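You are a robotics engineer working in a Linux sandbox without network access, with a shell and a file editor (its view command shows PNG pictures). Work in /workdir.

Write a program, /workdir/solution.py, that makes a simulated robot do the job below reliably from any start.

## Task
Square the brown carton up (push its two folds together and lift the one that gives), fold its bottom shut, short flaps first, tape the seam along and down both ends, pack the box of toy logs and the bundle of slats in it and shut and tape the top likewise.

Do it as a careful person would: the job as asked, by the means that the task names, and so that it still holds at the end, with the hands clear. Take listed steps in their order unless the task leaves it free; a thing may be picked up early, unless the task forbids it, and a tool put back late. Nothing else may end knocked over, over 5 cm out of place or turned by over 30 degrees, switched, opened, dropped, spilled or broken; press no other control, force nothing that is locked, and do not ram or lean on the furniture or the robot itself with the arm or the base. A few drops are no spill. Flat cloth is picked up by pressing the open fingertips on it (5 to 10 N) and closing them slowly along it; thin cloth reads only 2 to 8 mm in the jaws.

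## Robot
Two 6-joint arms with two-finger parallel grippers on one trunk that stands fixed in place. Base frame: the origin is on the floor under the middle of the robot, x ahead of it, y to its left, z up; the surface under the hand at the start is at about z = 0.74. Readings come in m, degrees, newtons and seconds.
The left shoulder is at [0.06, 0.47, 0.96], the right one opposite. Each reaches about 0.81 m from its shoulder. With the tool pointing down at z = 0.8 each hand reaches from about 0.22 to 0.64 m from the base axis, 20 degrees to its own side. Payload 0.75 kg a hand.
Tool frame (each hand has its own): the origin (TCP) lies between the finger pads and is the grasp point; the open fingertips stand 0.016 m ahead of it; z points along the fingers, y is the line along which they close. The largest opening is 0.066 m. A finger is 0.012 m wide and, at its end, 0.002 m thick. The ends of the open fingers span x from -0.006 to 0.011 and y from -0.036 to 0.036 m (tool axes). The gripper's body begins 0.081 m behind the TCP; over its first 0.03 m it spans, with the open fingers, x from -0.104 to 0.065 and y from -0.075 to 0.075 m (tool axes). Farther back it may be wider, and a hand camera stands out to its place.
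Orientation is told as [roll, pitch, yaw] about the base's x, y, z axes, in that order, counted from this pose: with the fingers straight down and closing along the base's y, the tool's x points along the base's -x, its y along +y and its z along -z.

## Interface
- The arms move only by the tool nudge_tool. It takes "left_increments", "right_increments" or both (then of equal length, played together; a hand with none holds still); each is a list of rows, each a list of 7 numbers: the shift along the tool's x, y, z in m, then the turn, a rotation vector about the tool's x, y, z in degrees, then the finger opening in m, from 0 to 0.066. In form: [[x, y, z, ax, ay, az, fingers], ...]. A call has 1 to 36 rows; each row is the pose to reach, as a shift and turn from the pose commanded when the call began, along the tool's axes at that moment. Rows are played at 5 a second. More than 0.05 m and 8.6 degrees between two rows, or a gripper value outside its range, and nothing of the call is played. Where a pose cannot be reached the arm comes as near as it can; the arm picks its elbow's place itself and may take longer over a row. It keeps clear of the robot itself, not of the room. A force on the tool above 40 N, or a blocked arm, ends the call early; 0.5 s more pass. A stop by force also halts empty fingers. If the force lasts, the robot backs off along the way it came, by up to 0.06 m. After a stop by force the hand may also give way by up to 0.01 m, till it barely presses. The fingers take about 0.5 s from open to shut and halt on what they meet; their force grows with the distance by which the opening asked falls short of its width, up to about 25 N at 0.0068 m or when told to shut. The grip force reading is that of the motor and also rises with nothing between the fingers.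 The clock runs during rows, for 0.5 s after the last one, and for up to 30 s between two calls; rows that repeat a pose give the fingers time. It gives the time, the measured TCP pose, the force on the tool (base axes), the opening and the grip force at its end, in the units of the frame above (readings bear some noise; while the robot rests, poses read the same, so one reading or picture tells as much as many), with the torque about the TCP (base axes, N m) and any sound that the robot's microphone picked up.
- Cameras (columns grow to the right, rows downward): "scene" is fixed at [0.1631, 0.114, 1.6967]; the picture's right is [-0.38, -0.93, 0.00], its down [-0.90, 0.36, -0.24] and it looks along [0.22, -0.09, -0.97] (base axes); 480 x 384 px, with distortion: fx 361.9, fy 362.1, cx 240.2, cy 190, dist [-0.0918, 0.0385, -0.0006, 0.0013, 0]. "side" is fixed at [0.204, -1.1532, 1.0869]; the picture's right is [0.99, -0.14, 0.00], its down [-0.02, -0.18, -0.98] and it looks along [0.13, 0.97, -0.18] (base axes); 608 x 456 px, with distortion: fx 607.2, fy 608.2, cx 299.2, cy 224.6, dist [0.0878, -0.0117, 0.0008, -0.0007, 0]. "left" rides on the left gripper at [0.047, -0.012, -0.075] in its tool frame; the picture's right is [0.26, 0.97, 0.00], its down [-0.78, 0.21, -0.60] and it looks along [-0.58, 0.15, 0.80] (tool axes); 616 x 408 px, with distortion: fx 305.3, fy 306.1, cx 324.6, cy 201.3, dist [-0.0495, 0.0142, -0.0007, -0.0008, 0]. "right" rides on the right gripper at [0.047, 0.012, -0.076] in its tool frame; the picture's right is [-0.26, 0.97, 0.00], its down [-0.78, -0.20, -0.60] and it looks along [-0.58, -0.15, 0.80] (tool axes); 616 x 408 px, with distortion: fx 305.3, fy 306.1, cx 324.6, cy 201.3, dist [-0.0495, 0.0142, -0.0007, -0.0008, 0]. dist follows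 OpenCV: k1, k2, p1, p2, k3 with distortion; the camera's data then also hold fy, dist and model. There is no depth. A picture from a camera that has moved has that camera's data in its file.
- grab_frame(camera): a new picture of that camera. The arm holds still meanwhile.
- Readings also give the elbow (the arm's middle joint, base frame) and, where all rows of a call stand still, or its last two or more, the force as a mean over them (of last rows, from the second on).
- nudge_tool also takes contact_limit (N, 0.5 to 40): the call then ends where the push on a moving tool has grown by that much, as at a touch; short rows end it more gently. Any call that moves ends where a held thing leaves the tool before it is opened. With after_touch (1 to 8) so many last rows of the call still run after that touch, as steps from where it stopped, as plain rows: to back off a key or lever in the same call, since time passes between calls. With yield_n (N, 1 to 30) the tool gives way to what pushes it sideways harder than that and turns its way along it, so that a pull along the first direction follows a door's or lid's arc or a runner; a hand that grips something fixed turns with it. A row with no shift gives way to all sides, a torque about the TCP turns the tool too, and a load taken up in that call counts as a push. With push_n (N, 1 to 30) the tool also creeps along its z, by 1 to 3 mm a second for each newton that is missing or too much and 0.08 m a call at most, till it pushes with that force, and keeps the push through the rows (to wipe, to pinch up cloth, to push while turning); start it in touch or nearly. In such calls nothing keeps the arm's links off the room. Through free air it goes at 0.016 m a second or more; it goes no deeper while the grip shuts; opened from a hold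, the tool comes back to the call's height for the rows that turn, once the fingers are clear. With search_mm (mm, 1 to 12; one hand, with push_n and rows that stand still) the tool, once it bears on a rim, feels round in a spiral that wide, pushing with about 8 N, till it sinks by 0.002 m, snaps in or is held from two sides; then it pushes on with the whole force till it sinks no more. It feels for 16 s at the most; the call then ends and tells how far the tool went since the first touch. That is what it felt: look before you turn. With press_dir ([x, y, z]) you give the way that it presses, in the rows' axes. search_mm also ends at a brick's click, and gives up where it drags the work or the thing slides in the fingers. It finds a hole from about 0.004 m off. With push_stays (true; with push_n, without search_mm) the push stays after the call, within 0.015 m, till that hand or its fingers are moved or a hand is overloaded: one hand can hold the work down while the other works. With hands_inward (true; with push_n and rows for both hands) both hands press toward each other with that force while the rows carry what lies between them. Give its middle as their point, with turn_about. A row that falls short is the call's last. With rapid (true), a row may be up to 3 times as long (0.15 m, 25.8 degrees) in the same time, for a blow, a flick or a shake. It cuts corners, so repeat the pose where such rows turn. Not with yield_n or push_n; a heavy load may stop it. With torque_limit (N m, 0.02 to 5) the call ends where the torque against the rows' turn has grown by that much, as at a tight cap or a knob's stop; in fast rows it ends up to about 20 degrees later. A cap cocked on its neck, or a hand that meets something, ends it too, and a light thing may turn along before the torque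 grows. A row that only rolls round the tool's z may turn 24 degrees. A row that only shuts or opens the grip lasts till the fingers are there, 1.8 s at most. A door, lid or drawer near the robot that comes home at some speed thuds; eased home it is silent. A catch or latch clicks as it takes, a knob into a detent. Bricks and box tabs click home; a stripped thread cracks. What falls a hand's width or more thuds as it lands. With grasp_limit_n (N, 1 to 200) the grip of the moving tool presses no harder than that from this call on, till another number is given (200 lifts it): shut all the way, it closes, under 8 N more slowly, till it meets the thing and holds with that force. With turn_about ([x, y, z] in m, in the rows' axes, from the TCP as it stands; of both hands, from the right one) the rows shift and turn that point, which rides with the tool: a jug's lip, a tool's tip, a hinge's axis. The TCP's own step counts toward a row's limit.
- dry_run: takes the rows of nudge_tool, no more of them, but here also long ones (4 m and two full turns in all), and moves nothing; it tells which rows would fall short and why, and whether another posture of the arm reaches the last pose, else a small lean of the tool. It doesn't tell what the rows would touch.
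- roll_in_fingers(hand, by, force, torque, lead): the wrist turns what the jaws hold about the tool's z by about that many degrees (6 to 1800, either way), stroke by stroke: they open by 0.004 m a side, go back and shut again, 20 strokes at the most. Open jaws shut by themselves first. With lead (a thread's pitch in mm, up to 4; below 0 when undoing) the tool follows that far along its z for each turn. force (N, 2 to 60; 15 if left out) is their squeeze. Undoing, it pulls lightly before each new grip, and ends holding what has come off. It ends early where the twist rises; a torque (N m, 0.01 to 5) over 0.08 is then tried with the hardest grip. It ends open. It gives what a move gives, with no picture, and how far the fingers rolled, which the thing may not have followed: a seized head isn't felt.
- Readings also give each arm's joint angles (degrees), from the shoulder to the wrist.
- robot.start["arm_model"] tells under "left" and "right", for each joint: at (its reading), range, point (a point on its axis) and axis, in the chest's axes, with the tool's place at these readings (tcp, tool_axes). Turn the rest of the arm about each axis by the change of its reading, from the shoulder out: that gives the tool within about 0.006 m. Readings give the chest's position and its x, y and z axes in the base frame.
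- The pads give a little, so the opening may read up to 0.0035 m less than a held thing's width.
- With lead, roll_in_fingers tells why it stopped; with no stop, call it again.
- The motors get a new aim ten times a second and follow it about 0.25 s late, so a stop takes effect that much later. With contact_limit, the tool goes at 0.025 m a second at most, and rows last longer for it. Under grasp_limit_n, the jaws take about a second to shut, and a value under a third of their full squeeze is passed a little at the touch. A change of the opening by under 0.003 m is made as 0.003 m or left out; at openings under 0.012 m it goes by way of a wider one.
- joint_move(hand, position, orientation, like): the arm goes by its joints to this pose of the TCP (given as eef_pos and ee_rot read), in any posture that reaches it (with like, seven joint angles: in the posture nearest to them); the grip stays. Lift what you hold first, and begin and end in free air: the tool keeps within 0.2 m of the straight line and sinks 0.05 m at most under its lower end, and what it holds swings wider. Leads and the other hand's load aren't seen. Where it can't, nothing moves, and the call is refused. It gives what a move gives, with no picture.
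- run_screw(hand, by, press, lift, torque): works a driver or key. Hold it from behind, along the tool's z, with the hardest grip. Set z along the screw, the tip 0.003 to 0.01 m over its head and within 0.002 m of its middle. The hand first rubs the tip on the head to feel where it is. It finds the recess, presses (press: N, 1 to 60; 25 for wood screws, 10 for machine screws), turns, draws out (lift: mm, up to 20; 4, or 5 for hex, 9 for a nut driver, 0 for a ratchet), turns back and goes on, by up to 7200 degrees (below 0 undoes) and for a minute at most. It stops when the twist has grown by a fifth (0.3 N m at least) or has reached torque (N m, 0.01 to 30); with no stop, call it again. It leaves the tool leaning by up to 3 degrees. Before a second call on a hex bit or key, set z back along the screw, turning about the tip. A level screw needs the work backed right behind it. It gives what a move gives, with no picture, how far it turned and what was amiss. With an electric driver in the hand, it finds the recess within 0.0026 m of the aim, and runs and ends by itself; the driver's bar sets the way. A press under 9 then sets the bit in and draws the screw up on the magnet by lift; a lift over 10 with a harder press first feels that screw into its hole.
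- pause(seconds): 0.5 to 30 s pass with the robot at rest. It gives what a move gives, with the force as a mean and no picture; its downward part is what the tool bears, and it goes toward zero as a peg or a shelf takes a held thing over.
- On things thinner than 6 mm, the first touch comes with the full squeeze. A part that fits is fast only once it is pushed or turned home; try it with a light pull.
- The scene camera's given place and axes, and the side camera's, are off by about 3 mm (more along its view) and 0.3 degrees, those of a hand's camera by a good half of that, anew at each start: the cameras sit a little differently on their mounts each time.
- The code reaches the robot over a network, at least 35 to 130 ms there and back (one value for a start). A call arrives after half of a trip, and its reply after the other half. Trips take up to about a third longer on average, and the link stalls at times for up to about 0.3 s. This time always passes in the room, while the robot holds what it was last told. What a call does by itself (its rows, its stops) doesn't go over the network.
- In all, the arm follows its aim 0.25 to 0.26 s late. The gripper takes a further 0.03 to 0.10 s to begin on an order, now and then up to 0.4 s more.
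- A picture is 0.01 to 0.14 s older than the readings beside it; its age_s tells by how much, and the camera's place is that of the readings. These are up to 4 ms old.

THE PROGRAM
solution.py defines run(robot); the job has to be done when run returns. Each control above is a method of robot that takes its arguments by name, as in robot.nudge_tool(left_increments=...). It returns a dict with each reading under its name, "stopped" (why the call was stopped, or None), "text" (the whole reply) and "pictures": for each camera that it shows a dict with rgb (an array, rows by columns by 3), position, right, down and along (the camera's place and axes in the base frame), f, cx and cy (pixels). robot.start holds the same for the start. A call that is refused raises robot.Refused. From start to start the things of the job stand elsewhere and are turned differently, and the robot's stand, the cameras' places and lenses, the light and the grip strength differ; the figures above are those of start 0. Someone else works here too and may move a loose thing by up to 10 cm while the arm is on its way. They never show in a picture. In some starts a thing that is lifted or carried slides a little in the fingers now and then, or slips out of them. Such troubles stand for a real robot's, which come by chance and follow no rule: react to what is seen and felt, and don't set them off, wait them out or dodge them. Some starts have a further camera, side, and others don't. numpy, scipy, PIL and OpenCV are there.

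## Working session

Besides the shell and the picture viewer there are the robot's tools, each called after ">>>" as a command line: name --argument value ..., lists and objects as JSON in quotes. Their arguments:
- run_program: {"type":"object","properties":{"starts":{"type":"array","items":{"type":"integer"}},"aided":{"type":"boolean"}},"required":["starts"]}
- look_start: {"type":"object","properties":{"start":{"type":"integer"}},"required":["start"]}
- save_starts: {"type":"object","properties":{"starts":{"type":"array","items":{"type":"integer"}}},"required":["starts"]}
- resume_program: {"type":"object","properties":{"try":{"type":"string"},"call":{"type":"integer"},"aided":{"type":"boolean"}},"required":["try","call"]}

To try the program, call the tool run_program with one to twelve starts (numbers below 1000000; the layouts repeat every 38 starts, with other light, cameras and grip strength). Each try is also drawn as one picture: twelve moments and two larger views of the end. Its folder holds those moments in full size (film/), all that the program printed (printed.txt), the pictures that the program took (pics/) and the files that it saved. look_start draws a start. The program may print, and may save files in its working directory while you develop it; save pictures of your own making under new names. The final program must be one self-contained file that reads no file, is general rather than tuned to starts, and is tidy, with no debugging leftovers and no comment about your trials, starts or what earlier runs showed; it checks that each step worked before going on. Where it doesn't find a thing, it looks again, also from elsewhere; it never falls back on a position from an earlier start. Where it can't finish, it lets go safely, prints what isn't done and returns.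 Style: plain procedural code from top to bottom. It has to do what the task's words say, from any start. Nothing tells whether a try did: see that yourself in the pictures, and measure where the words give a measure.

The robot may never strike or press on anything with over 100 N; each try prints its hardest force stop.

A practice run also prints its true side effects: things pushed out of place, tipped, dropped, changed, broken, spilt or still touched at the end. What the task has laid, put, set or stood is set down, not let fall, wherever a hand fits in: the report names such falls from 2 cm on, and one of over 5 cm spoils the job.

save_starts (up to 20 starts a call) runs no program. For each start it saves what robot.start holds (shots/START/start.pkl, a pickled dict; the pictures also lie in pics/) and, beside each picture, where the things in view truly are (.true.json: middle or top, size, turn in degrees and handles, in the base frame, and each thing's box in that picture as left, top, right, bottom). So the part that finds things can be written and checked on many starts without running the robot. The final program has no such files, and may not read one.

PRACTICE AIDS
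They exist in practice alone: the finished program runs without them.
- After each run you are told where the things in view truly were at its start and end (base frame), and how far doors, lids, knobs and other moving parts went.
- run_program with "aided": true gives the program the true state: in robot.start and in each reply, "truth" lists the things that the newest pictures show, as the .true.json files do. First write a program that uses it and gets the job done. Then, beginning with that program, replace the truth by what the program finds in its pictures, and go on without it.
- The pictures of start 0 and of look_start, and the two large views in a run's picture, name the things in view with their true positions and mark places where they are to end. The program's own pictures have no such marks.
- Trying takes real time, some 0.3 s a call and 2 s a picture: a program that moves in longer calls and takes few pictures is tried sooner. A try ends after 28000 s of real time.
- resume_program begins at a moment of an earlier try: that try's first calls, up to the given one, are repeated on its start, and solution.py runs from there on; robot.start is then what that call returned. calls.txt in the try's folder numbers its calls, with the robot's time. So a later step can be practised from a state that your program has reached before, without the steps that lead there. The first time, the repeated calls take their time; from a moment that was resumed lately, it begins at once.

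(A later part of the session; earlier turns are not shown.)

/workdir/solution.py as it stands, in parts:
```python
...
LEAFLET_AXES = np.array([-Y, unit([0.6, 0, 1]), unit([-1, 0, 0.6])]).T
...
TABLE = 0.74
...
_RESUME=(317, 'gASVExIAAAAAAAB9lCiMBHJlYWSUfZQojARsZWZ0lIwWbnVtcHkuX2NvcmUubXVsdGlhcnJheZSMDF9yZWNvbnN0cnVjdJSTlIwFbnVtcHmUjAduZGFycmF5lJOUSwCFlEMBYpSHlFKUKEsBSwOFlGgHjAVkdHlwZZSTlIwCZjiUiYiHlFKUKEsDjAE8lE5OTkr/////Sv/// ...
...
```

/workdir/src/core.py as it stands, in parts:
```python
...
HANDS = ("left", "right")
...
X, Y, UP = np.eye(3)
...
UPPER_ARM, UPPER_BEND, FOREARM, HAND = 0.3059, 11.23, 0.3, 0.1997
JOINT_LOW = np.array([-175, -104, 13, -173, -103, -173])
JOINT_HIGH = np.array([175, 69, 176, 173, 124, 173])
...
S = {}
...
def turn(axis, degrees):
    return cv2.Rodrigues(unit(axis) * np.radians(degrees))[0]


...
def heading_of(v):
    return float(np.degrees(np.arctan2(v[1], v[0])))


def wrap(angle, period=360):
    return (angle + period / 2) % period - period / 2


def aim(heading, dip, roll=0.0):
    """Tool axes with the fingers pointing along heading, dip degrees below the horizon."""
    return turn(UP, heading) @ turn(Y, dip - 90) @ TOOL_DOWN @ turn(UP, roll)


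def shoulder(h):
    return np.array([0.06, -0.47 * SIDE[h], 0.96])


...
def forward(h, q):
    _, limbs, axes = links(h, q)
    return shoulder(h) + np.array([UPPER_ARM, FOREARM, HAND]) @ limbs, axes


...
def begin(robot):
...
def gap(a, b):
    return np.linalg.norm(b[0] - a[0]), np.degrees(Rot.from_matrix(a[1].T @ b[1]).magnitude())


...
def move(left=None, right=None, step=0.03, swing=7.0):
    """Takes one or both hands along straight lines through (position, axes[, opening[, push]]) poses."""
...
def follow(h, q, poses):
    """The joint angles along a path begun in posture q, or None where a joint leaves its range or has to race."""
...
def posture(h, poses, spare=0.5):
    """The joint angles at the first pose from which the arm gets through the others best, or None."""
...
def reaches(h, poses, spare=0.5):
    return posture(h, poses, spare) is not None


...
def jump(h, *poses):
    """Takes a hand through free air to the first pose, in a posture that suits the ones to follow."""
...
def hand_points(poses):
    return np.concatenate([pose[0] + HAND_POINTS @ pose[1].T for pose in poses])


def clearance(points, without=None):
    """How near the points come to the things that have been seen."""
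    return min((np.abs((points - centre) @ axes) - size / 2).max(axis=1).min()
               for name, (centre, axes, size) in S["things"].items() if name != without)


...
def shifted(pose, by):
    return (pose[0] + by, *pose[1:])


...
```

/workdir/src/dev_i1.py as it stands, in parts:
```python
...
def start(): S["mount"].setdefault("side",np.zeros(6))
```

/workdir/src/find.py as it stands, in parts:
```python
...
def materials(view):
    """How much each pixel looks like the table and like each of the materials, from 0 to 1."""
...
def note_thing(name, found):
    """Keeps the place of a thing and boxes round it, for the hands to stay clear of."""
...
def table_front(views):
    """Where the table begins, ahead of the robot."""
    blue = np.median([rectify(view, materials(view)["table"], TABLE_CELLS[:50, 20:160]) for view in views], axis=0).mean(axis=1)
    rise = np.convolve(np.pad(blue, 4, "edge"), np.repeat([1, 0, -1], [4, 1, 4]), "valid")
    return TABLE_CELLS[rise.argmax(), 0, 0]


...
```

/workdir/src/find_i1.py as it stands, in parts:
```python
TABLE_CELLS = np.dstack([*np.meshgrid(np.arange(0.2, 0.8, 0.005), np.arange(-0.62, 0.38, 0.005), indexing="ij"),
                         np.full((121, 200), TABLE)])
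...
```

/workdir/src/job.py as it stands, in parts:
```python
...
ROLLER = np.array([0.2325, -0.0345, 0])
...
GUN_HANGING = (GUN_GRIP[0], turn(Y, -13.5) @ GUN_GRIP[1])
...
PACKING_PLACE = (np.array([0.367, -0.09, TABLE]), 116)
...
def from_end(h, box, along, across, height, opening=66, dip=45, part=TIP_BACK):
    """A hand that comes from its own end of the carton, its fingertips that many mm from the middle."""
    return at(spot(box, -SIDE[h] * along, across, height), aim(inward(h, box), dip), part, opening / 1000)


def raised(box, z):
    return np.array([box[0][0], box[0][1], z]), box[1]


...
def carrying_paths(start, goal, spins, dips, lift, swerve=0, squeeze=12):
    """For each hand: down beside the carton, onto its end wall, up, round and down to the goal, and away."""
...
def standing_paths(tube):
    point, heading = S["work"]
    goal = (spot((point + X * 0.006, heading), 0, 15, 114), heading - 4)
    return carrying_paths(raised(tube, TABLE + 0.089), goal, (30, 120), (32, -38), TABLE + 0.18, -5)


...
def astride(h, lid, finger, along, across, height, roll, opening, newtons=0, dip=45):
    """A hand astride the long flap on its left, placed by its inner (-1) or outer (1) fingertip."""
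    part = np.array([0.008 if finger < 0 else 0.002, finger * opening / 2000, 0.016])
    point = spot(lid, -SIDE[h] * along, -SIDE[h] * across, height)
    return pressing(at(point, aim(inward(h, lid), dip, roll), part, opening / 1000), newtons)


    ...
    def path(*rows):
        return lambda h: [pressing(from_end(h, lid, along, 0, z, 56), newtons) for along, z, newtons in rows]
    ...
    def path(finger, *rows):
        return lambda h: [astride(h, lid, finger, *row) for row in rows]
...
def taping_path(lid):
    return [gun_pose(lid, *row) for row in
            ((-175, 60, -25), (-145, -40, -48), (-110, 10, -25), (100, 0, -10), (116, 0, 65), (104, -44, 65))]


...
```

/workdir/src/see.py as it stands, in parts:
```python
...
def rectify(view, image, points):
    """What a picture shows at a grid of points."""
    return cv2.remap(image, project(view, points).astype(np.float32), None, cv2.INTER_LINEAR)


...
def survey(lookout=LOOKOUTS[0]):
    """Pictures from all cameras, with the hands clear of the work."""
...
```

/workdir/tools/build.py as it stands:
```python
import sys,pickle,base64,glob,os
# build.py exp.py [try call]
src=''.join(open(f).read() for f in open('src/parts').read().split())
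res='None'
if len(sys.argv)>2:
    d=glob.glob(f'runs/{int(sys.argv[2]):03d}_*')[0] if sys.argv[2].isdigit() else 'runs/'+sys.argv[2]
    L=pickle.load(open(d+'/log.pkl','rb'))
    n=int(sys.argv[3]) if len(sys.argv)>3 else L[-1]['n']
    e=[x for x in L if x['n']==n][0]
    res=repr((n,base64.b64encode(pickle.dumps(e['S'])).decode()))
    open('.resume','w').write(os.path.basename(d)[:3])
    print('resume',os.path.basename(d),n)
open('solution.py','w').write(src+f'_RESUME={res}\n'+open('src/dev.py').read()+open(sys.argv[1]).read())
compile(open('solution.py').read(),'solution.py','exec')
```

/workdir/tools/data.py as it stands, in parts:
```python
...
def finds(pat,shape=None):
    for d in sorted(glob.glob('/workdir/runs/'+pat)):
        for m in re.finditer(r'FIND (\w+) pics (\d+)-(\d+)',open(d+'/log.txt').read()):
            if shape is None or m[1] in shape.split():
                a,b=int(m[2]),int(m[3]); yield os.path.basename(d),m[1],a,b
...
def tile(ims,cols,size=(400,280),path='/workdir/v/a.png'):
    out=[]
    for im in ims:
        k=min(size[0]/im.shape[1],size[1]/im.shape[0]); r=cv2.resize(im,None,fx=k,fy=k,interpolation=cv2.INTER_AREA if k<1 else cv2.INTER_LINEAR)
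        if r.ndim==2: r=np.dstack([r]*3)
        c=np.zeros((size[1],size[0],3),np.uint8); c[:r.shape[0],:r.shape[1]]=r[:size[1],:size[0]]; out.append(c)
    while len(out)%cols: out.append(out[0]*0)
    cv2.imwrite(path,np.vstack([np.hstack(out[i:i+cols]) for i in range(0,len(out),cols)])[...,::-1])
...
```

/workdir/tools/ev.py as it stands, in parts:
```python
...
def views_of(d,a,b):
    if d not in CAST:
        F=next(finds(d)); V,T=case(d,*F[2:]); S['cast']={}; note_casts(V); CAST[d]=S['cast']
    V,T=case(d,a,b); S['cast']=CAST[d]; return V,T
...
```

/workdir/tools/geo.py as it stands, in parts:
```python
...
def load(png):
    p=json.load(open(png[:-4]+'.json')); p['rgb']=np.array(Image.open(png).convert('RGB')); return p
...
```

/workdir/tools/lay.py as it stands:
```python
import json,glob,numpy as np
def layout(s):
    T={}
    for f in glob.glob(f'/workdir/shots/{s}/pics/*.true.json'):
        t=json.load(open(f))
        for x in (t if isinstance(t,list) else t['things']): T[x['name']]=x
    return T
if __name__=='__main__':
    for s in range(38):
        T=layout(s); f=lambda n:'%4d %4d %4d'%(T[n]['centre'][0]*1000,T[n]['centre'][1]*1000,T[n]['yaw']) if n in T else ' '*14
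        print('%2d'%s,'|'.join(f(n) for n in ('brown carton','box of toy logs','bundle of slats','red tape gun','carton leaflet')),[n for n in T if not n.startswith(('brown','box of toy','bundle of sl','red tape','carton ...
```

```bash
cd /workdir && cat > src/dev.py <<'EOF'
import json as _js, pickle as _pk, base64 as _b64, copy as _copy, traceback as _tb, time as _time
np.set_printoptions(precision=4, suppress=True, linewidth=200)
_LOG = []
_OUT = open('log.txt', 'w')
def print(*a, end='\n'):
    if isinstance(S.get('robot'), _Proxy): S['robot']._flush()
    _w(*a)
def _w(*a):
    _OUT.write(' '.join(map(str, a)) + '\n'); _OUT.flush()
say = print
TRUTH = {}
def mm(v): return np.round(np.asarray(v) * 1000).astype(int)
class _Proxy:
    def __init__(s, robot, n0):
        s._r = robot; s._n = n0; s.start = robot.start; s.Refused = robot.Refused; s._pend = None; s._last = None
        s._truth(robot.start)
    def _truth(s, r):
        if 'truth' in r:
            TRUTH['_new'] = sorted(set([t['name'] for t in r['truth']] + (TRUTH.get('_new', []) if s._last == 'grab_frame' else [])))
            for t in r['truth']: TRUTH[t['name']] = t
    def _snap(s):
        if _LOG: _LOG[-1]['S'] = _copy.deepcopy({k: (None if k == 'views' else v) for k, v in S.items() if k != 'robot' and not k.startswith('_')}); _LOG[-1]['S'].pop('carton', 0)
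    def _flush(s):
        if s._pend is None: return
        n, name, kw, r = s._pend; s._pend = None
        o = f"#{n} t{r['time_s']:.0f}"
        for h in HANDS:
            if h + '_increments' in kw or kw.get('hand') == h or name == 'pause':
                p = S['at'][h][0]
                o += f" | {h[0]} {mm(p)} e{mm(p-S['cmd'][h][0])} a{gap(S['at'][h],S['cmd'][h])[1]:.1f} F{np.round(r[h+'_ft_force']).astype(int)} w{r[h+'_gripper_width']*1000:.1f}"
        known = ('time_s', 'left_', 'right_', 'chest', 'left joints', 'right joints', 'stops so far')
        ex = [l for l in r['text'].split('\n') if not l.startswith(known)]
        _w(o.replace('  ', ' ').replace('[ ', '['), *ex)
    def __getattr__(s, name):
        def f(**kw):
            s._snap(); s._flush()
            s._n += 1
            try: r = getattr(s._r, name)(**kw)
            except s.Refused as e:
                _w(f'#{s._n} REFUSED {name} {e}'); raise
            s._truth(r); s._last = name
            for c, pc in r.get('pictures', {}).items():
                cv2.imwrite(f'p{s._n:04d}_{c}.png', pc['rgb'][..., ::-1], [cv2.IMWRITE_PNG_COMPRESSION, 1])
                _js.dump({k: (np.asarray(v).tolist()) for k, v in pc.items() if k != 'rgb'}, open(f'p{s._n:04d}_{c}.json', 'w'))
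            _LOG.append(dict(n=s._n, name=name, kw=kw, reply={k: v for k, v in r.items() if k not in ('pictures',)}))
            if 'time_s' in r: s._pend = (s._n, name, kw, r)
            return r
        return f
_run = run
def experiment(robot): _run(robot)
def run(robot):
    px = _Proxy(robot, _RESUME[0] if _RESUME else 0)
    try:
        if _RESUME:
            S.update(_pk.loads(_b64.b64decode(_RESUME[1]))); S['robot'] = px
        experiment(px)
    except Exception:
        px._flush(); _w(_tb.format_exc())
    finally:
        px._snap(); px._flush()
        _pk.dump(_LOG, open('log.pkl', 'wb'))
def ang():
    o=''
    for n in sorted(TRUTH['_new'],key=lambda n:n.split()[-2:][::-1]):
        if n.endswith('flap') or n.endswith('left wall'): o+=' '+''.join(w[0] for w in n.split()[2:4])+'=%.0f'%TRUTH[n]['now']
    return o
def tr(tag=''):
    if not TRUTH: return say(tag)
    o=tag+ang()
    for k,v in ((' lt=-0',''),(' rt=-0',''),(' lt=0',''),(' rt=0',''),(' ft=0',''),(' bt=0',''),(' ft=-0',''),(' bt=-0',''),(' lb=90',''),(' rb=90',''),(' fb=90',''),(' bb=90','')): o=o.replace(k,v)
    c=true_carton()
    if c: o+=f" | C{mm(c[0])} y{c[1]:.0f}"
    say(o+others())
def true_carton():
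    N=TRUTH.get('_new',[]); g=lambda n,k='centre':np.array(TRUTH[n][k],float)
    if 'brown carton' in N and 'brown carton back wall' in N:
        c=(g('brown carton')+g('brown carton back wall'))/2
        ax=[g(n,'axis') for n in N if n.endswith('flap') and ('front' in n or 'back' in n)]
        if ax: return c,heading_of(ax[0])%180
    if 'brown carton left wall' in N and 'brown carton right wall' in N:
        a,b=g('brown carton left wall'),g('brown carton right wall'); return (a+b)/2,heading_of(a-b)%180
_WAS={}
def others():
    o=''
    for n in ('box of toy logs','bundle of slats','red tape gun','carton leaflet'):
        if n in TRUTH:
            t=TRUTH[n]; v=np.array([*mm(t['centre']),t['yaw'],t['tilt']]).astype(int)
            if n not in _WAS or np.abs(v-_WAS[n]).max()>3: o+=f' {n.split()[-1]}{v}'; _WAS[n]=v
    return o
def _ag():
    A=S.get('_agree'); return ' '.join('%d/%d/%d'%(100*r[1]/max(r[0],1),100*r[2]/max(r[0],1),100*r[4]/max(r[3],1)) for r in A)
_look=look
def look(camera):
    v=_look(camera); v['n']=S['robot']._n; return v
def _pics(views): return 'pics %d-%d'%(views[0]['n'],views[-1]['n'])
_find_carton=find_carton
def find_carton(views,top=None):
    t0=_time.process_time(); c=_find_carton(views,top); o=f"  FIND carton{top or 0} {_pics(views)} [{_ag()}] {_time.process_time()-t0:.1f}s -> "
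    if c is None: o+='None'
    else:
        o+=f"{mm(c[0][:2])} y{c[1]:.0f} w{c.wall:.0f} f{np.round(c.flaps).astype(int)}"
        if TRUTH:
            t=true_carton() if top else (np.array(TRUTH['brown carton']['centre']),TRUTH['brown carton']['yaw'])
            if t: o+=f" err{mm(c[0]-t[0])[:2]} {wrap(c[1]-t[1],180):.1f}"
    tr(o+' ||'); return c
_find_thing=find_thing
def find_thing(views,name):
    c=_find_thing(views,name); o=f"  FIND {name.split()[-1]} {_pics(views)} [{_ag()}] -> "
    if c is None: o+='None'
    else:
        o+=f"{mm(c[0][:2])} y{c[1]:.0f}"
        t=TRUTH.get('red tape gun' if name==GUN else name)
        if t: o+=f" err{mm(c[0]-(t['handles'][0] if name==GUN else t['centre']))[:2]} {wrap(c[1]-t['yaw'],180):.1f}"
    say(o+others()); return c
_seen_inside=seen_inside
def seen_inside(views,box,name):
    r=_seen_inside(views,box,name); say(f"  INSIDE {name.split()[-1]} {_pics(views)} {np.round(np.sqrt(S['_agree'])*1000)} {r}"); return r
_note_grip=note_grip
def note_grip():
    _note_grip(); g,Rg=S['gun']; E=Rot.from_matrix(Rg@GUN_HANGING[1].T).as_rotvec(degrees=True); o=f"  GRIP pic {S['robot']._n} {mm(g)} {np.round(E,1)}"
    if 'red tape gun' in TRUTH.get('_new',[]):
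        t=TRUTH['red tape gun']; p,Rt=S['at']['right']; R=Rt@Rg.T; hp=np.array(t['handles'][0])
        d=R.T@(np.array(t['centre'])-hp); pry=heading_of(d)-10.8; piv=np.degrees(np.arctan2(d[2],d[0])); G=R@turn(UP,pry)@turn(Y,-piv)
        o+=f" true: pry {pry:.1f} piv {piv:.1f} roller err {mm(R.T@(p+R@(ROLLER-g)-hp-G@ROLLER))}"
    tr(o)
_get_bearings=get_bearings
def _logged(f):
    def g(*a):
        say('==',f.__name__,*[x for x in a if isinstance(x,(int,str))]); r=f(*a)
        if f is _get_bearings: say('cal %.2f'%S['_cal'][0],len(S['_cal'][1]),'work',mm(S['work'][0]),*(np.round(S['offset'][h],1) for h in HANDS))
        return r
    return g
STEPS=tuple((w,_logged(f),*a) for w,f,*a in STEPS)
def _sub(name):
    f=globals()[name]
    def g(*a,**k):
        say('--',name); return f(*a,**k)
    globals()[name]=g
for _n in 'drag_flat open_tube carry slide fold_short_flaps fold_long_flaps hold_flaps take_gun tape_seam lay_gun_down drag_goods let_go'.split(): _sub(_n)
CLOSEUPS=False
_lay=lay_gun_down
def lay_gun_down():
    _lay()
    if CLOSEUPS: closeups()
def closeups():
    top=UPRIGHT if S['turned'] else INVERTED
    box=find_carton(survey(),top)
    if box is None: return
    lid=raised(box,TABLE+top/1000)
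    for h in HANDS:
        for row in ((215,0,10,66,62),(215,0,25,66,62),(200,0,40,66,70),(215,0,40,66,50)):
            p=from_end(h,lid,*row); path=[shifted(p,UP*0.15),p]
            if reaches(h,path,2) and clearance(hand_points(path),'carton')>-0.03:
                try:
                    jump(h,*path); move(**{h:p}); look(h); say(f"  CLOSEUP {top} {h} {S['robot']._n}"); move(**{h:path[0]})
                except Unfinished as e: say('closeup',e)
                break
EOF
cat > exp/m0.py <<'EOF'
CLOSEUPS=True
EOF
python3 tools/build.py exp/m0.py && cat > tools/env.py <<'EOF'
import sys,pickle,os,numpy as np
sys.path.insert(0,'/workdir/tools')
from lay import layout
np.set_printoptions(precision=3,suppress=True,linewidth=200)
G=globals()
exec(''.join(open('/workdir/'+f).read() for f in open('/workdir/src/parts').read().split()))
class R0: start=pickle.load(open('/workdir/shots/2/start.pkl','rb'))
def setup(n):
    begin(R0); T={**layout(2),'red tape gun':layout(8)['red tape gun'],**layout(n)}
    if os.path.exists('/workdir/tools/extra.pkl'): T.update(pickle.load(open('/workdir/tools/extra.pkl','rb')).get(n,{}))
    t=T['carton leaflet']; ax=turn(UP,t['yaw']+90)@LEAFLET_AXES
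    S['things']['leaflet']=(np.array(t['centre'])+ax[:,2]*-0.02,ax,np.array([.44,.33,.1]))
    for name in SIZES: note_thing(name,(np.array(T[name]['centre']),T[name]['yaw']))
    note_thing(GUN,(np.array(T['red tape gun']['handles'][0]),T['red tape gun']['yaw']))
    S['work']=(np.array([0.362,-0.138,TABLE]),134); S['gun']=GUN_HANGING
    t=T['brown carton']; return T,(np.array([*t['centre'][:2],0.74]),t['yaw']%180)
def mm(v): return np.round(np.asarray(v)*1000).astype(int)
def near(points):
    d={n:(np.abs((points-c)@a)-s/2).max(1).min() for n,(c,a,s) in S['things'].items()}; k=min(d,key=d.get); return '%s%d'%(k[-5:],d[k]*1000)
def room(h,path):
    q=posture(h,path,-1)
    if q is None: return 'X'
    w=follow(h,q,path); m=np.minimum(w-JOINT_LOW,JOINT_HIGH-w).min(0); P=[forward(h,x) for x in w]; pts=hand_points(P)
    return 'q%d:%d v%d span%d deck%d'%(m.argmin()+1,m.min(),np.abs(np.diff(w,axis=0)).max(),606-1000*max(np.linalg.norm(p-HAND*R[:,2]-shoulder(h)) for p,R in P),np.maximum(pts[:,0]-0.175,pts[:,2]-0.83).min()*1000)
EOF
cat > /tmp/t1.py <<'EOF'
import sys; sys.path.insert(0,'/workdir/tools')
from env import *
setup(2)
for L in LOOKOUTS:
    print([ (room(h,[L[h]]), posture(h,[L[h]])) for h in HANDS])
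for top in (162,92):
    lid=raised(S['work'],TABLE+top/1000)
    for h in HANDS:
        for row in ((215,0,10,66,62),(215,0,25,66,62),(200,0,40,66,70),(215,0,40,66,50)):
            p=from_end(h,lid,*row); print(top,h,row,room(h,[shifted(p,UP*.15),p]),near(hand_points([p])))
EOF
python3 /tmp/t1.py
```

```text
Traceback (most recent call last):
  File "/tmp/t1.py", line 5, in <module>
    print([ (room(h,[L[h]]), posture(h,[L[h]])) for h in HANDS])
             ~~~~^^^^^^^^^^
  File "/workdir/tools/env.py", line 24, in room
    return 'q%d:%d v%d span%d deck%d'%(m.argmin()+1,m.min(),np.abs(np.diff(w,axis=0)).max(),606-1000*max(np.linalg.norm(p-HAND*R[:,2]-shoulder(h)) for p,R in P),np.maximum(pts[:,0]-0.175,pts[:,2]-0.83).min()*1000)
                                                            ~~~~~~~~~~~~~~~~~~~~~~~~~~~~~^^
ValueError: zero-size array to reduction operation maximum which has no identity
```

```bash
cd /workdir && sed -i 's/room(h,\[L\[h\]\])/room(h,[L[h],L[h]])/' /tmp/t1.py && python3 /tmp/t1.py
cat > /tmp/t2.py <<'EOF'
import sys; sys.path.insert(0,'/workdir/tools')
from ev import *
import json
FR=json.load(open('/workdir/tools/front.json')) if os.path.exists('/workdir/tools/front.json') else {}
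last=None
for d,shape,a,b in finds('067_*'):
    V,T=views_of(d,a,b)
    if d!=last: print(d,'front %.3f'%table_front(V),[v['camera'] for v in V]); last=d
    if len(V)<3: continue
    top={'flat':None,'lying':None,'standing':162,'sealed':162}.get(shape,92)
    t0=time.time(); c=find_carton(V,top); A=S['_agree']
    o=' '.join('%d/%d/%d'%(100*r[1]/max(r[0],1),100*r[2]/max(r[0],1),100*r[4]/max(r[3],1)) for r in A)
    t=true_carton(T,shape)
    print('  ',shape,a,o,None if c is None else (mm(c[0][:2]-t[:2]) if t is not None else '', '%.0f'%(c[1]-(t[2] if t is not None else 0)), np.round(c.flaps)),'%.1fs'%(time.time()-t0))
EOF
python3 /tmp/t2.py 2>&1 | cut -c1-150 | head -130
```

```text
[('q5:11 v0 span57 deck333', array([ 32.37 ,   4.157,  61.326,   2.584, 112.675, -51.596])), ('q5:11 v0 span41 deck303', array([  7.437,  14.4  ,  53.687,   8.603, 112.74 , -94.289]))]
[('q5:24 v0 span99 deck273', array([  8.   ,   0.854,  77.71 ,   5.591,  99.042, -66.005])), ('q5:22 v0 span117 deck273', array([-15.228,  -4.423,  83.697,   2.006, 101.075, -99.848]))]
[('X', None), ('q5:7 v0 span78 deck353', array([ 40.815,  -6.994,  70.328,   0.   , 116.666,  30.815]))]
162 left (215, 0, 10, 66, 62) q2:55 v3 span112 deck84  logs164
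162 left (215, 0, 25, 66, 62) q5:53 v3 span102 deck99  logs166
162 left (200, 0, 40, 66, 70) q5:39 v4 span57 deck114  logs178
162 left (215, 0, 40, 66, 50) q2:61 v3 span133 deck115  logs166
162 right (215, 0, 10, 66, 62) X  roll116
162 right (215, 0, 25, 66, 62) X  roll131
162 right (200, 0, 40, 66, 70) X  roll146
162 right (215, 0, 40, 66, 50) X aflet139
92 left (215, 0, 10, 66, 62) q2:48 v3 span150 deck15  logs159
92 left (215, 0, 25, 66, 62) q2:50 v3 span142 deck29  logs159
92 left (200, 0, 40, 66, 70) q2:47 v3 span97 deck44  logs161
92 left (215, 0, 40, 66, 50) q2:54 v5 span174 deck45  logs164
92 right (215, 0, 10, 66, 62) q5:15 v4 span31 deck280  roll46
92 right (215, 0, 25, 66, 62) q5:12 v4 span25 deck280  roll61
92 right (200, 0, 40, 66, 70) q5:16 v4 span32 deck257  roll76
92 right (215, 0, 40, 66, 50) q5:1 v6 span9 deck300  roll77
067_start0 front 0.200 ['scene', 'left', 'right']
   flat 27 96/0/0 95/1/0 97/0/0 (array([ 4, -3]), '-1', array([], dtype=float64)) 0.3s
   flat 32 90/0/0 83/1/0 87/0/0 (array([ 4, -4]), '-2', array([], dtype=float64)) 0.4s
   lying 45 95/1/0 94/1/0 95/0/0 (array([ 4, -4]), '-1', array([], dtype=float64)) 0.4s
   lying 51 94/1/0 92/3/15 98/0/7 ('', '93', array([], dtype=float64)) 0.4s
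   standing 63 99/0/47 99/0/44 60/16/51 None 1.4s
   standing 69 38/15/39 0/100/0 36/4/21 None 1.8s
   standing 81 99/0/47 99/0/44 60/16/50 None 1.4s
   standing 87 31/0/7 0/0/0 36/0/7 None 1.6s
   standing 99 99/0/48 99/0/45 60/16/51 None 1.4s
   standing 105 38/10/31 0/0/0 32/4/14 None 1.6s
   standing 117 99/0/47 99/0/44 60/16/50 None 1.3s
067_start1 front 0.240 ['scene', 'left', 'right']
   flat 27 97/0/1 96/0/0 97/0/0 (array([ 2, -9]), '-1', array([], dtype=float64)) 0.3s
   flat 32 93/0/1 86/0/3 86/0/1 (array([ 2, -9]), '-1', array([], dtype=float64)) 0.4s
067_start10 front 0.295 ['scene', 'left', 'right']
   flat 27 95/0/0 94/3/0 97/1/0 (array([4, 1]), '1', array([], dtype=float64)) 0.3s
   flat 32 91/0/0 86/1/0 86/0/5 (array([1, 0]), '1', array([], dtype=float64)) 0.4s
   lying 45 96/0/0 94/2/0 97/1/0 (array([4, 1]), '1', array([], dtype=float64)) 0.4s
   lying 51 89/0/0 96/0/0 99/0/0 (array([5, 5]), '0', array([], dtype=float64)) 0.4s
   standing 64 76/19/51 64/24/43 93/5/20 None 1.7s
067_start15 front 0.245 ['scene', 'left', 'right']
   flat 27 97/0/0 97/0/0 98/0/0 (array([-2,  2]), '1', array([], dtype=float64)) 0.3s
   flat 32 76/0/0 91/0/2 99/0/11 (array([-5,  4]), '1', array([], dtype=float64)) 0.5s
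067_start18 front 0.250 ['scene', 'left', 'right']
   flat 27 76/1/0 97/0/0 97/0/0 (array([ 4, -3]), '1', array([], dtype=float64)) 0.3s
   flat 32 87/0/0 89/0/2 87/0/2 (array([ 1, -3]), '0', array([], dtype=float64)) 0.5s
   lying 45 83/1/0 95/1/5 95/0/8 (array([ 3, -3]), '-1', array([], dtype=float64)) 0.4s
   lying 51 90/3/0 92/0/5 91/2/22 (array([  2, -10]), '4', array([], dtype=float64)) 0.4s
   standing 63 73/2/0 89/2/0 88/1/0 (array([ 5, -2]), '-1', array([1., 2., 2.])) 1.7s
   standing 68 84/5/1 93/1/4 93/0/0 (array([ 4, -4]), '0', array([ 2., -1.,  4.])) 2.0s
   sealed 144 64/2/0 93/1/4 90/0/1 (array([ 4, -4]), '0', array([87., 89., 91.])) 1.5s
   sealed 151 82/1/0 85/0/0 93/0/0 (array([2, 0]), '1', array([89., 91., 87.])) 1.8s
   open 164 80/2/0 91/1/5 96/0/0 ('', '119', array([2., 1., 2.])) 1.7s
   open 169 75/0/0 90/0/0 84/0/5 (array([1, 1]), '0', array([-1.,  0.,  3.])) 1.8s
   open 176 79/2/0 91/1/5 96/0/0 ('', '118', array([1., 0., 1.])) 1.6s
   open 181 76/0/0 91/0/0 85/0/6 (array([1, 0]), '0', array([-1.,  0.,  3.])) 2.0s
   open 188 79/3/0 90/1/5 96/0/1 ('', '119', array([1., 0., 1.])) 1.5s
   open 193 76/0/0 91/0/0 85/0/7 (array([2, 0]), '0', array([-1.,  0.,  3.])) 1.9s
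067_start28 front 0.245 ['scene', 'left', 'right']
   flat 27 97/0/0 96/0/0 99/0/0 (array([1, 2]), '0', array([], dtype=float64)) 0.3s
   flat 32 95/0/0 87/0/0 87/0/4 (array([0, 1]), '0', array([], dtype=float64)) 0.4s
   lying 45 96/0/0 95/1/1 97/0/1 (array([1, 3]), '0', array([], dtype=float64)) 0.4s
   lying 51 96/0/0 93/0/3 98/0/13 (array([1, 2]), '0', array([], dtype=float64)) 0.4s
   standing 63 94/4/50 79/16/48 86/5/44 None 1.5s
   standing 69 34/2/4 0/0/0 38/0/13 None 1.5s
   standing 81 94/4/50 79/16/49 85/5/42 None 1.5s
   standing 87 34/2/5 0/0/0 38/0/11 None 1.5s
   standing 99 94/4/49 79/16/48 86/5/42 None 1.4s
   standing 105 35/0/18 0/0/0 37/0/13 None 1.5s
   standing 117 94/4/49 79/16/51 86/5/42 None 1.6s
067_start32 front 0.340 ['scene', 'left', 'right']
   flat 27 95/0/0 95/0/1 95/0/0 (array([ 0, -4]), '-1', array([], dtype=float64)) 0.3s
   flat 32 89/0/1 85/1/3 87/0/5 (array([ 0, -4]), '-0', array([], dtype=float64)) 0.4s
   lying 45 94/1/0 92/1/2 92/0/6 (array([-2, -4]), '0', array([], dtype=float64)) 0.3s
   lying 51 95/0/0 89/0/7 83/2/8 (array([ -2, -13]), '2', array([], dtype=float64)) 0.5s
   standing 63 84/2/0 93/1/4 95/1/4 (array([-2, -2]), '-0', array([ 2., -0.,  1.])) 1.7s
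   standing 68 75/4/0 92/2/7 93/0/4 (array([ 0, -9]), '-1', array([ 3., -2.,  3.])) 2.0s
   sealed 144 72/2/0 92/1/5 93/0/15 (array([-3, -1]), '0', array([46., 51., 89.])) 1.6s
   sealed 151 64/1/0 79/0/0 93/0/1 (array([-3, -3]), '1', array([91., 89., 88.])) 1.8s
   open 164 92/1/0 88/0/0 97/0/2 ('', '118', array([-2.,  0.,  0.])) 1.5s
   open 169 89/0/0 88/0/0 92/0/15 (array([-4,  2]), '1', array([-2., -1.,  1.])) 2.0s
   splayed 178 93/1/0 86/1/0 97/0/7 (array([-3,  0]), '-0', array([-19., -15.,  -1.])) 1.7s
   splayed 198 80/1/0 80/1/0 92/0/7 (array([-3,  1]), '-0', array([-19., -16.,  -1.])) 1.7s
   splayed 218 80/1/0 78/1/0 92/0/6 (array([-2,  1]), '-0', array([-19., -15.,  -0.])) 1.8s
   splayed 224 78/1/0 92/1/10 96/0/6 (array([-3, -1]), '0', array([-22., -16.,  -0.])) 2.3s
   splayed 236 81/1/0 84/0/6 88/0/12 (array([-3, -1]), '0', array([-16., -15.,  -3.])) 1.8s
   splayed 241 80/1/0 91/1/9 95/0/14 (array([-6, -5]), '-1', array([-15., -15.,  -1.])) 2.4s
   shut 315 67/0/0 94/0/0 96/0/0 (array([-3, -1]), '0', array([89., 88., 91.])) 1.7s
067_start33 front 0.245 ['scene', 'left', 'right']
   flat 27 96/0/0 96/0/0 98/0/0 (array([-2,  1]), '-0', array([], dtype=float64)) 0.4s
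   flat 32 94/0/0 86/1/1 85/1/0 (array([-2,  0]), '-0', array([], dtype=float64)) 0.5s
   lying 45 96/0/0 95/1/3 88/1/0 (array([-2,  1]), '1', array([], dtype=float64)) 0.4s
   lying 51 96/1/6 94/0/5 89/2/11 (array([ -8, -11]), '3', array([], dtype=float64)) 0.5s
   standing 63 87/3/0 83/2/0 84/2/0 (array([-3,  4]), '-0', array([1., 1., 2.])) 1.9s
   standing 68 81/2/0 92/1/5 93/0/1 (array([-3,  1]), '0', array([ 2., -1.,  4.])) 2.2s
   sealed 144 84/1/0 89/1/4 87/0/0 (array([-3,  3]), '-0', array([86., 88., 91.])) 1.5s
   sealed 151 83/1/0 92/0/0 94/0/0 (array([-5,  2]), '1', array([90., 91., 87.])) 1.9s
   open 164 93/2/0 87/1/5 95/1/0 ('', '119', array([ 2.,  1., -1.])) 1.6s
   open 169 93/2/0 88/0/0 86/0/5 (array([-3,  4]), '1', array([-0.,  0.,  0.])) 2.0s
   splayed 178 93/2/0 86/2/4 95/0/0 (array([-3,  4]), '0', array([-17., -17.,  -2.])) 1.9s
   splayed 206 81/2/0 78/2/4 91/0/0 (array([-3,  5]), '1', array([-17., -16.,  -1.])) 1.7s
   splayed 234 83/2/0 77/2/4 91/1/0 (array([-3,  4]), '0', array([-18., -16.,  -1.])) 1.7s
   splayed 240 82/3/0 93/0/4 96/0/7 (array([-5,  1]), '-0', array([-16., -18.,  -1.])) 2.1s
   splayed 252 84/1/0 79/1/4 81/1/1 (array([-4,  3]), '1', array([-14., -17.,  -1.])) 1.8s
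   splayed 257 84/1/0 93/0/7 93/0/13 (array([-2, -3]), '-1', array([-13., -15.,   3.])) 2.2s
   shut 331 91/1/0 92/2/0 91/1/0 (array([-2,  3]), '0', array([52., 53., 88.])) 1.7s
067_start4 front 0.250 ['scene', 'left', 'right']
   flat 27 96/0/3 96/0/4 98/0/0 (array([ 3, -3]), '-0', array([], dtype=float64)) 0.4s
   flat 32 77/0/0 96/1/10 96/0/15 (array([ 3, -1]), '-0', array([], dtype=float64)) 0.5s
   flat 42 96/0/0 96/0/2 98/0/0 (array([ 3, -2]), '-0', array([], dtype=float64)) 0.4s
   flat 47 95/0/0 85/1/4 87/0/0 (array([ 2, -2]), '-0', array([], dtype=float64)) 0.6s
   lying 60 96/0/0 95/1/6 93/1/3 (array([ 3, -3]), '0', array([], dtype=float64)) 0.4s
   lying 66 94/2/1 93/2/9 89/1/33 (array([  6, -11]), '6', array([], dtype=float64)) 0.4s
   standing 78 83/3/0 89/1/0 85/2/1 (array([3, 0]), '-1', array([1., 2., 3.])) 1.9s
   standing 83 78/5/0 90/2/7 93/0/4 (array([ 0, -3]), '0', array([ 3., -2.,  4.])) 2.2s
   sealed 159 84/2/0 90/1/3 82/0/2 (array([0, 0]), '1', array([51., 53., 88.])) 1.7s
   sealed 166 80/0/0 88/0/0 92/0/0 (array([0, 0]), '0', array([89., 89., 91.])) 2.2s
   open 179 94/1/0 92/0/6 95/1/6 ('', '119', array([2., 1., 0.])) 1.7s
   open 184 93/1/0 88/0/0 87/0/10 (array([0, 0]), '2', array([ 1., -0.,  2.])) 2.1s
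   splayed 193 94/1/0 89/1/5 95/1/2 ('', '117', array([-16., -16.,   0.])) 1.9s
   splayed 213 81/1/0 83/1/5 90/1/3 ('', '116', array([-16., -16.,   1.])) 2.0s
   splayed 241 83/1/0 84/1/5 91/1/1 (array([ 2, -1]), '0', array([-17., -15.,   0.])) 1.7s
   splayed 247 83/2/0 89/1/1 96/0/5 (array([ 0, -2]), '-1', array([-15., -16.,   1.])) 2.3s
067_start5 front 0.250 ['scene', 'left', 'right']
   flat 27 95/0/0 95/1/0 98/0/0 (array([2, 1]), '0', array([], dtype=float64)) 0.3s
   flat 32 92/0/0 85/0/0 89/0/6 (array([3, 1]), '-0', array([], dtype=float64)) 0.5s
   lying 45 95/1/0 96/0/5 98/0/0 (array([ 2, -1]), '-1', array([], dtype=float64)) 0.3s
   lying 51 79/12/36 85/3/8 73/5/25 None 0.4s
   standing 63 96/1/52 86/9/59 86/8/58 None 1.4s
   standing 69 91/3/69 45/23/0 41/16/3 None 1.7s
   standing 81 96/2/47 84/9/55 87/8/46 None 1.6s
   standing 87 39/0/20 0/0/0 40/0/15 None 1.7s
   standing 99 97/1/51 86/8/59 86/8/57 None 1.6s
   standing 105 88/8/55 27/18/4 40/19/7 None 1.8s
   standing 117 96/1/47 85/9/56 86/8/49 None 1.6s
067_start6 front 0.195 ['scene', 'left', 'right']
   flat 27 95/0/1 97/0/0 98/0/0 (array([-2, -3]), '0', array([], dtype=float64)) 0.3s
   flat 32 95/0/1 85/0/1 89/0/4 (array([-2, -2]), '-0', array([], dtype=float64)) 0.5s
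   lying 45 95/0/19 95/0/8 96/0/0 (array([ 0, -4]), '-1', array([], dtype=float64)) 0.3s
   lying 51 86/6/22 88/3/9 77/3/12 ('', '147', array([], dtype=float64)) 0.4s
   standing 63 85/3/25 73/17/46 82/7/6 None 1.6s
   standing 69 37/0/28 20/0/0 32/0/14 None 1.8s
   standing 81 85/3/25 74/17/46 82/7/6 None 1.5s
   standing 87 41/0/34 14/0/0 33/0/15 None 1.5s
   standing 99 85/3/25 73/17/45 82/6/6 None 1.5s
   standing 105 36/0/29 66/0/0 32/0/12 (array([223,  56]), '127', array([-20., -13.,   3.])) 1.7s
   standing 117 85/3/25 74/17/46 81/7/6 None 1.5s
067_start9 front 0.245 ['scene', 'left', 'right']
   flat 27 96/0/0 96/1/3 97/0/3 (array([ 0, -2]), '0', array([], dtype=float64)) 0.3s
```

```bash
cd /workdir && cat > /tmp/t3.py <<'EOF'
import sys; sys.path.insert(0,'/workdir/tools')
from ev import *
ims=[]
for d in ('067_start32','067_start10','067_start0','067_start1'):
    F=next(finds(d)); V,T=views_of(d,*F[2:])
    R=[rectify(view, materials(view)["table"], TABLE_CELLS[:50, 20:160]) for view in V]
    print(d); 
    for r in R: print((r.mean(1)*100).astype(int))
    ims+=[rectify(v,v['rgb'],TABLE_CELLS[:70,:]) for v in V]
tile(ims,3,(500,180))
EOF
python3 /tmp/t3.py
cat > /tmp/t1.py <<'EOF'
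import sys; sys.path.insert(0,'/workdir/tools')
from env import *
setup(2)
for p,R in (([0.28,0.10,1.2],aim(-20,90)),([0.28,0.14,1.16],aim(-20,86)),([0.30,0.14,1.15],aim(-25,85)),([0.30,0.12,1.14],aim(-20,84))):
    P=(np.array(p),R); print(room('left',[P,P]),posture('left',[P]))
EOF
python3 /tmp/t1.py
```

```text
067_start32
[ 60  60  59  57  32  11  14  11  13  13  13  13  13  13  13  12  11   8   3   2   2   2   2   3   4   5   4   4   5   4   4   4   3   4   4   4   4   4  20  90 100  99  94  71  50  41  38  36  34
  32]
[ 0  0  0  1  1  1  1  1  1  1  3  4  4  5  4  5  6  6  7  7  7  7  8  8  8  8  9  9  9  6  5  3  1  1  2  3  3  3  9 63 99 99 91 71 52 39 38 36 34 31]
[ 0  0  0  0  0  0  0  0  3  4  3  2  1  1  0  0  0  0  0  0  0  0  0  1  1  1  1  1  2  2  2  2  2  3  3  2  2  2  3 44 69 68 47 32 15 12 10  7  5  5]
067_start10
[ 26  26  26  28  28  29  27   8   0   0   0   0   0   0   0   0   0   0   0   0   0   0   0   0   0   0   0   0   0  45  99 100 100 100 100 100 100 100 100  99  97  95  90  86  70  34  33  33  33
  33]
[ 0  0  0  0  0  0  0  0  0  0  0  1  1  2  2  2  2  2  1  1  1  1  1  1  1  1  0  1  0 59 96 97 97 97 97 97 98 98 96 95 90 82 79 75 27 26 26 26 27 27]
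[ 0  0  0  0  0  0  0  0  0  0  1  0  0  0  0  0  0  0  0  0  0  0  0  0  0  0  0  0  1  2  4 49 69 70 70 70 70 70 70 70 69 67 65 64 63 47 12 11 11 11]
067_start0
[ 38  38  38  38  38  36  23   9   0  10  74  99 100 100 100 100 100 100 100 100 100  99  91  81  70  61  51  49  49  49  49  49  47  44  37  35  34  33  33  33  33  32  32  32  33  36  38  41  41
  41]
[ 0  0  0  0  0  0  0  0  0  0 10 57 60 63 65 68 71 73 77 79 82 93 86 76 63 53 45 44 44 45 45 43 40 33 28 27 27 26 25 25 25 24 25 27 30 33 35 36 35 35]
[ 0  0  0  0  0  0  0  0  2 14 47 52 53 54 55 56 57 58 59 60 61 56 40 33 22 19 18 18 18 16 14 12 12 11 11 11 10 10  9  9  9  9 12 14 16 17 17 17 17 17]
067_start1
[19 19 21 20 15  7  3  0  0  0  0  0  0  0  0  0  0  0 12 37 39 49 49 48 48 48 48 48 48 48 48 48 48 48 45 43 42 39 39 39 38 34 33 33 33 33 33 32 33 33]
[ 0  0  0  0  0  0  0  0  0  0  0  0  0  0  0  1  2  9 27 36 30 38 42 42 43 43 43 43 43 44 44 43 44 42 41 39 37 36 36 35 34 33 33 33 32 32 32 32 32 32]
[ 0  0  0  0  0  0  0  0  0  0  0  0  0  0  0  0  0  0  0  6  0 13 19 19 19 19 19 19 19 19 19 18 16 13 12 12 11 11 10 10  9  9  8  8  8  7  7  7  7  7]
X None
q5:15 v0 span51 deck313 [ 57.536   9.344  58.565  -2.575 108.899  36.634]
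q5:18 v0 span53 deck303 [ 55.202  10.157  59.538  -2.614 105.965  29.388]
q5:19 v0 span49 deck293 [ 57.268  12.775  57.923  -3.748 104.491  36.177]
```

View /workdir/v/a.png

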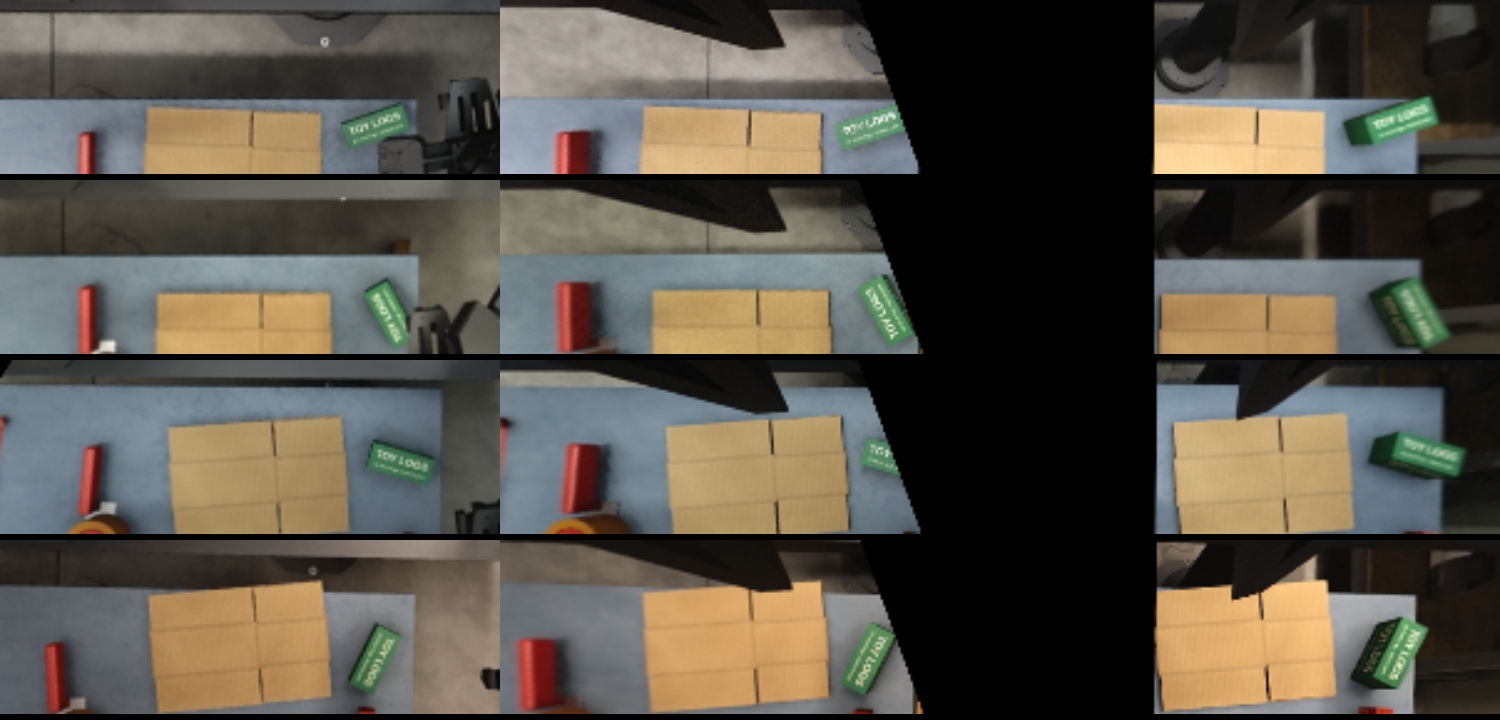

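```bash
cd /workdir && cat tools/front.json; echo; grep -n "C\[" runs/067_start32/log.txt | head -12; cat > /tmp/t1.py <<'EOF'
import sys; sys.path.insert(0,'/workdir/tools')
from env import *
setup(2)
for x in (0.362,0.38,0.395,0.41,0.425,0.44):
  for y,hd in ((-0.138,134),(-0.145,134),(-0.16,134),(-0.16,140),(-0.18,140)):
    o=f'{x} {y} {hd}: '
    for top in (162,92):
        lid=(np.array([x,y,TABLE+top/1000]),hd)
        o+=f" T{top} "+room('right',taping_path((lid[0],hd-2))).split(' deck')[0]
        o+=' F'+''.join('+' if reaches(h,[from_end(h,lid,160,0,110),from_end(h,lid,135,0,50),astride(h,lid,-1,89,32,-10,90,66),astride(h,lid,1,62,34,2,90,66,14,74)]) else 'X' for h in HANDS)
    S['work']=(np.array([x,y,TABLE]),hd)
    P=standing_paths((np.array([0.42,-0.07,TABLE]),92)); o+=' stand'+''.join('+' if reaches(h,P[h]) else 'X' for h in HANDS)
    P=carrying_paths(raised(S['work'],TABLE+.111),raised(PACKING_PLACE,TABLE+.054),(182,-2),(-40,40),TABLE+.195,-6); o+=' turn'+''.join('+' if reaches(h,P[h]) else 'X' for h in HANDS)
    print(o)
EOF
python3 /tmp/t1.py
```

```text
{"0": [0.2, 0.276], "1": [0.244, 0.19], "2": [0.25, 0.27], "3": [0.248, 0.228], "4": [0.248, 0.216], "5": [0.242, 0.228], "6": [0.22, 0.27], "7": [0.242, 0.16], "8": [0.254, 0.22], "9": [0.25, 0.268], "10": [0.296, 0.216], "11": [0.244, 0.226], "12": [0.252, 0.218], "13": [0.25, 0.22], "14": [0.254, 0.222], "15": [0.244, 0.27], "16": [0.252, 0.228], "17": [0.246, 0.228], "18": [0.24, 0.222], "19": [0.252, 0.168], "20": [0.3, 0.272], "21": [0.244, 0.218], "22": [0.246, 0.22], "23": [0.246, 0.282], "24": [0.244, 0.164], "25": [0.246, 0.146], "26": [0.258, 0.228], "27": [0.242, 0.218], "28": [0.244, 0.218], "29": [0.248, 0.326], "30": [0.258, 0.318], "31": [0.254, 0.218], "32": [0.35, 0.22], "33": [0.244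, 0.226], "34": [0.25, 0.222], "35": [0.25, 0.174], "36": [0.246, 0.32], "37": [0.252, 0.222]}
19:     bb=0 rb=-0 | C[ 484 -148  746] y88
23:     bb=0 fb=0 lb=0 rb=-0 lw=2 | C[ 484 -148  746] y88
27:  pic 38 square bb=0 fb=0 lb=0 rb=-0 lw=94 | C[ 490 -115  828] y89
35:     bb=0 lb=0 rb=-0 | C[ 488 -130  812] y89
41:     bb=0 fb=1 lb=0 rb=-0 lw=80 | C[ 488 -130  812] y89
45:  pic 57 turned bb=0 fb=1 lb=0 rb=-0 lw=77 | C[ 399 -148  915] y134
52:     bb=0 fb=1 lb=0 rb=-0 ft=1 lw=78 | C[ 396 -146  856] y135
58:     bb=0 fb=1 lb=0 rb=-0 ft=1 lw=78 | C[ 396 -146  856] y135
61:  pic 73 short bb=0 fb=1 lb=126 rb=121 bt=1 ft=1 lw=89 | C[ 395 -147  856] y136
66:  pic 78 rolled bb=64 fb=66 lb=112 rb=111 bt=9 lw=93 | C[ 397 -144  856] y132
68:  pic 80 out bb=65 fb=66 lb=113 rb=89 bt=8 lw=92 | C[ 395 -144  856] y133
71:  pic 83 out bb=65 lb=94 bt=4 lw=93 | C[ 392 -144  856] y134
0.362 -0.138 134:  T162 q2:20 v11 span30 F++ T92 q2:14 v16 span40 F++ stand++ turn++
0.362 -0.145 134:  T162 q2:22 v11 span37 F++ T92 q2:16 v16 span47 F++ stand++ turn++
0.362 -0.16 134:  T162 q2:25 v12 span51 F++ T92 q2:19 v17 span62 F++ stand++ turn++
0.362 -0.16 140:  T162 q2:25 v12 span36 F++ T92 q2:20 v17 span63 F++ stand++ turn++
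0.362 -0.18 140:  T162 q2:25 v12 span35 F++ T92 q2:19 v18 span61 F++ stand++ turn++
0.38 -0.138 134:  T162 q2:20 v11 span32 F++ T92 q2:14 v16 span42 F++ stand++ turn++
0.38 -0.145 134:  T162 q2:22 v11 span38 F++ T92 q2:16 v16 span49 F++ stand++ turn++
0.38 -0.16 134:  T162 q2:26 v12 span50 F++ T92 q2:19 v16 span64 F++ stand++ turn++
0.38 -0.16 140:  T162 q2:21 v12 span21 F+X T92 q2:16 v17 span46 F++ stand++ turn++
0.38 -0.18 140:  T162 q2:20 v12 span20 F+X T92 q2:15 v17 span43 F++ stand++ turn++
0.395 -0.138 134:  T162 q2:21 v11 span33 F++ T92 q2:15 v15 span43 F++ stand++ turn++
0.395 -0.145 134:  T162 q2:22 v11 span38 F++ T92 q2:16 v15 span50 F++ stand++ turn++
0.395 -0.16 134:  T162 q2:26 v11 span37 F++ T92 q2:19 v16 span65 F++ stand++ turn++
0.395 -0.16 140:  T162 q2:16 v12 span8 F+X T92 q2:12 v16 span31 F++ stand++ turn+X
0.395 -0.18 140:  T162 q2:15 v12 span7 F+X T92 q2:11 v17 span28 F++ stand++ turn+X
0.41 -0.138 134:  T162 q2:21 v11 span25 F+X T92 q2:15 v15 span44 F++ stand++ turn++
0.41 -0.145 134:  T162 q2:22 v11 span25 F+X T92 q2:16 v15 span51 F++ stand++ turn++
0.41 -0.16 134:  T162 q2:23 v11 span25 F+X T92 q2:18 v15 span53 F++ stand++ turn++
0.41 -0.16 140:  T162 X F+X T92 q2:7 v16 span16 F+X stand++ turn+X
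0.41 -0.18 140:  T162 X F+X T92 q2:6 v17 span13 F+X stand++ turn+X
0.425 -0.138 134:  T162 q2:19 v11 span13 F+X T92 q2:15 v14 span41 F++ stand++ turn+X
0.425 -0.145 134:  T162 q2:19 v11 span12 F+X T92 q2:14 v15 span40 F++ stand++ turn+X
0.425 -0.16 134:  T162 q2:18 v11 span12 F+X T92 q2:14 v15 span38 F++ stand++ turn+X
0.425 -0.16 140:  T162 X F+X T92 X F+X stand++ turn+X
0.425 -0.18 140:  T162 X FXX T92 X F+X stand++ turn+X
0.44 -0.138 134:  T162 X F+X T92 q2:10 v14 span26 F+X stand++ turn+X
0.44 -0.145 134:  T162 X F+X T92 q2:10 v14 span25 F+X stand++ turn+X
0.44 -0.16 134:  T162 X F+X T92 q2:9 v15 span23 F+X stand++ turn+X
0.44 -0.16 140:  T162 X F+X T92 X F+X stand++ turn+X
0.44 -0.18 140:  T162 X FXX T92 X F+X stand++ turn+X
```

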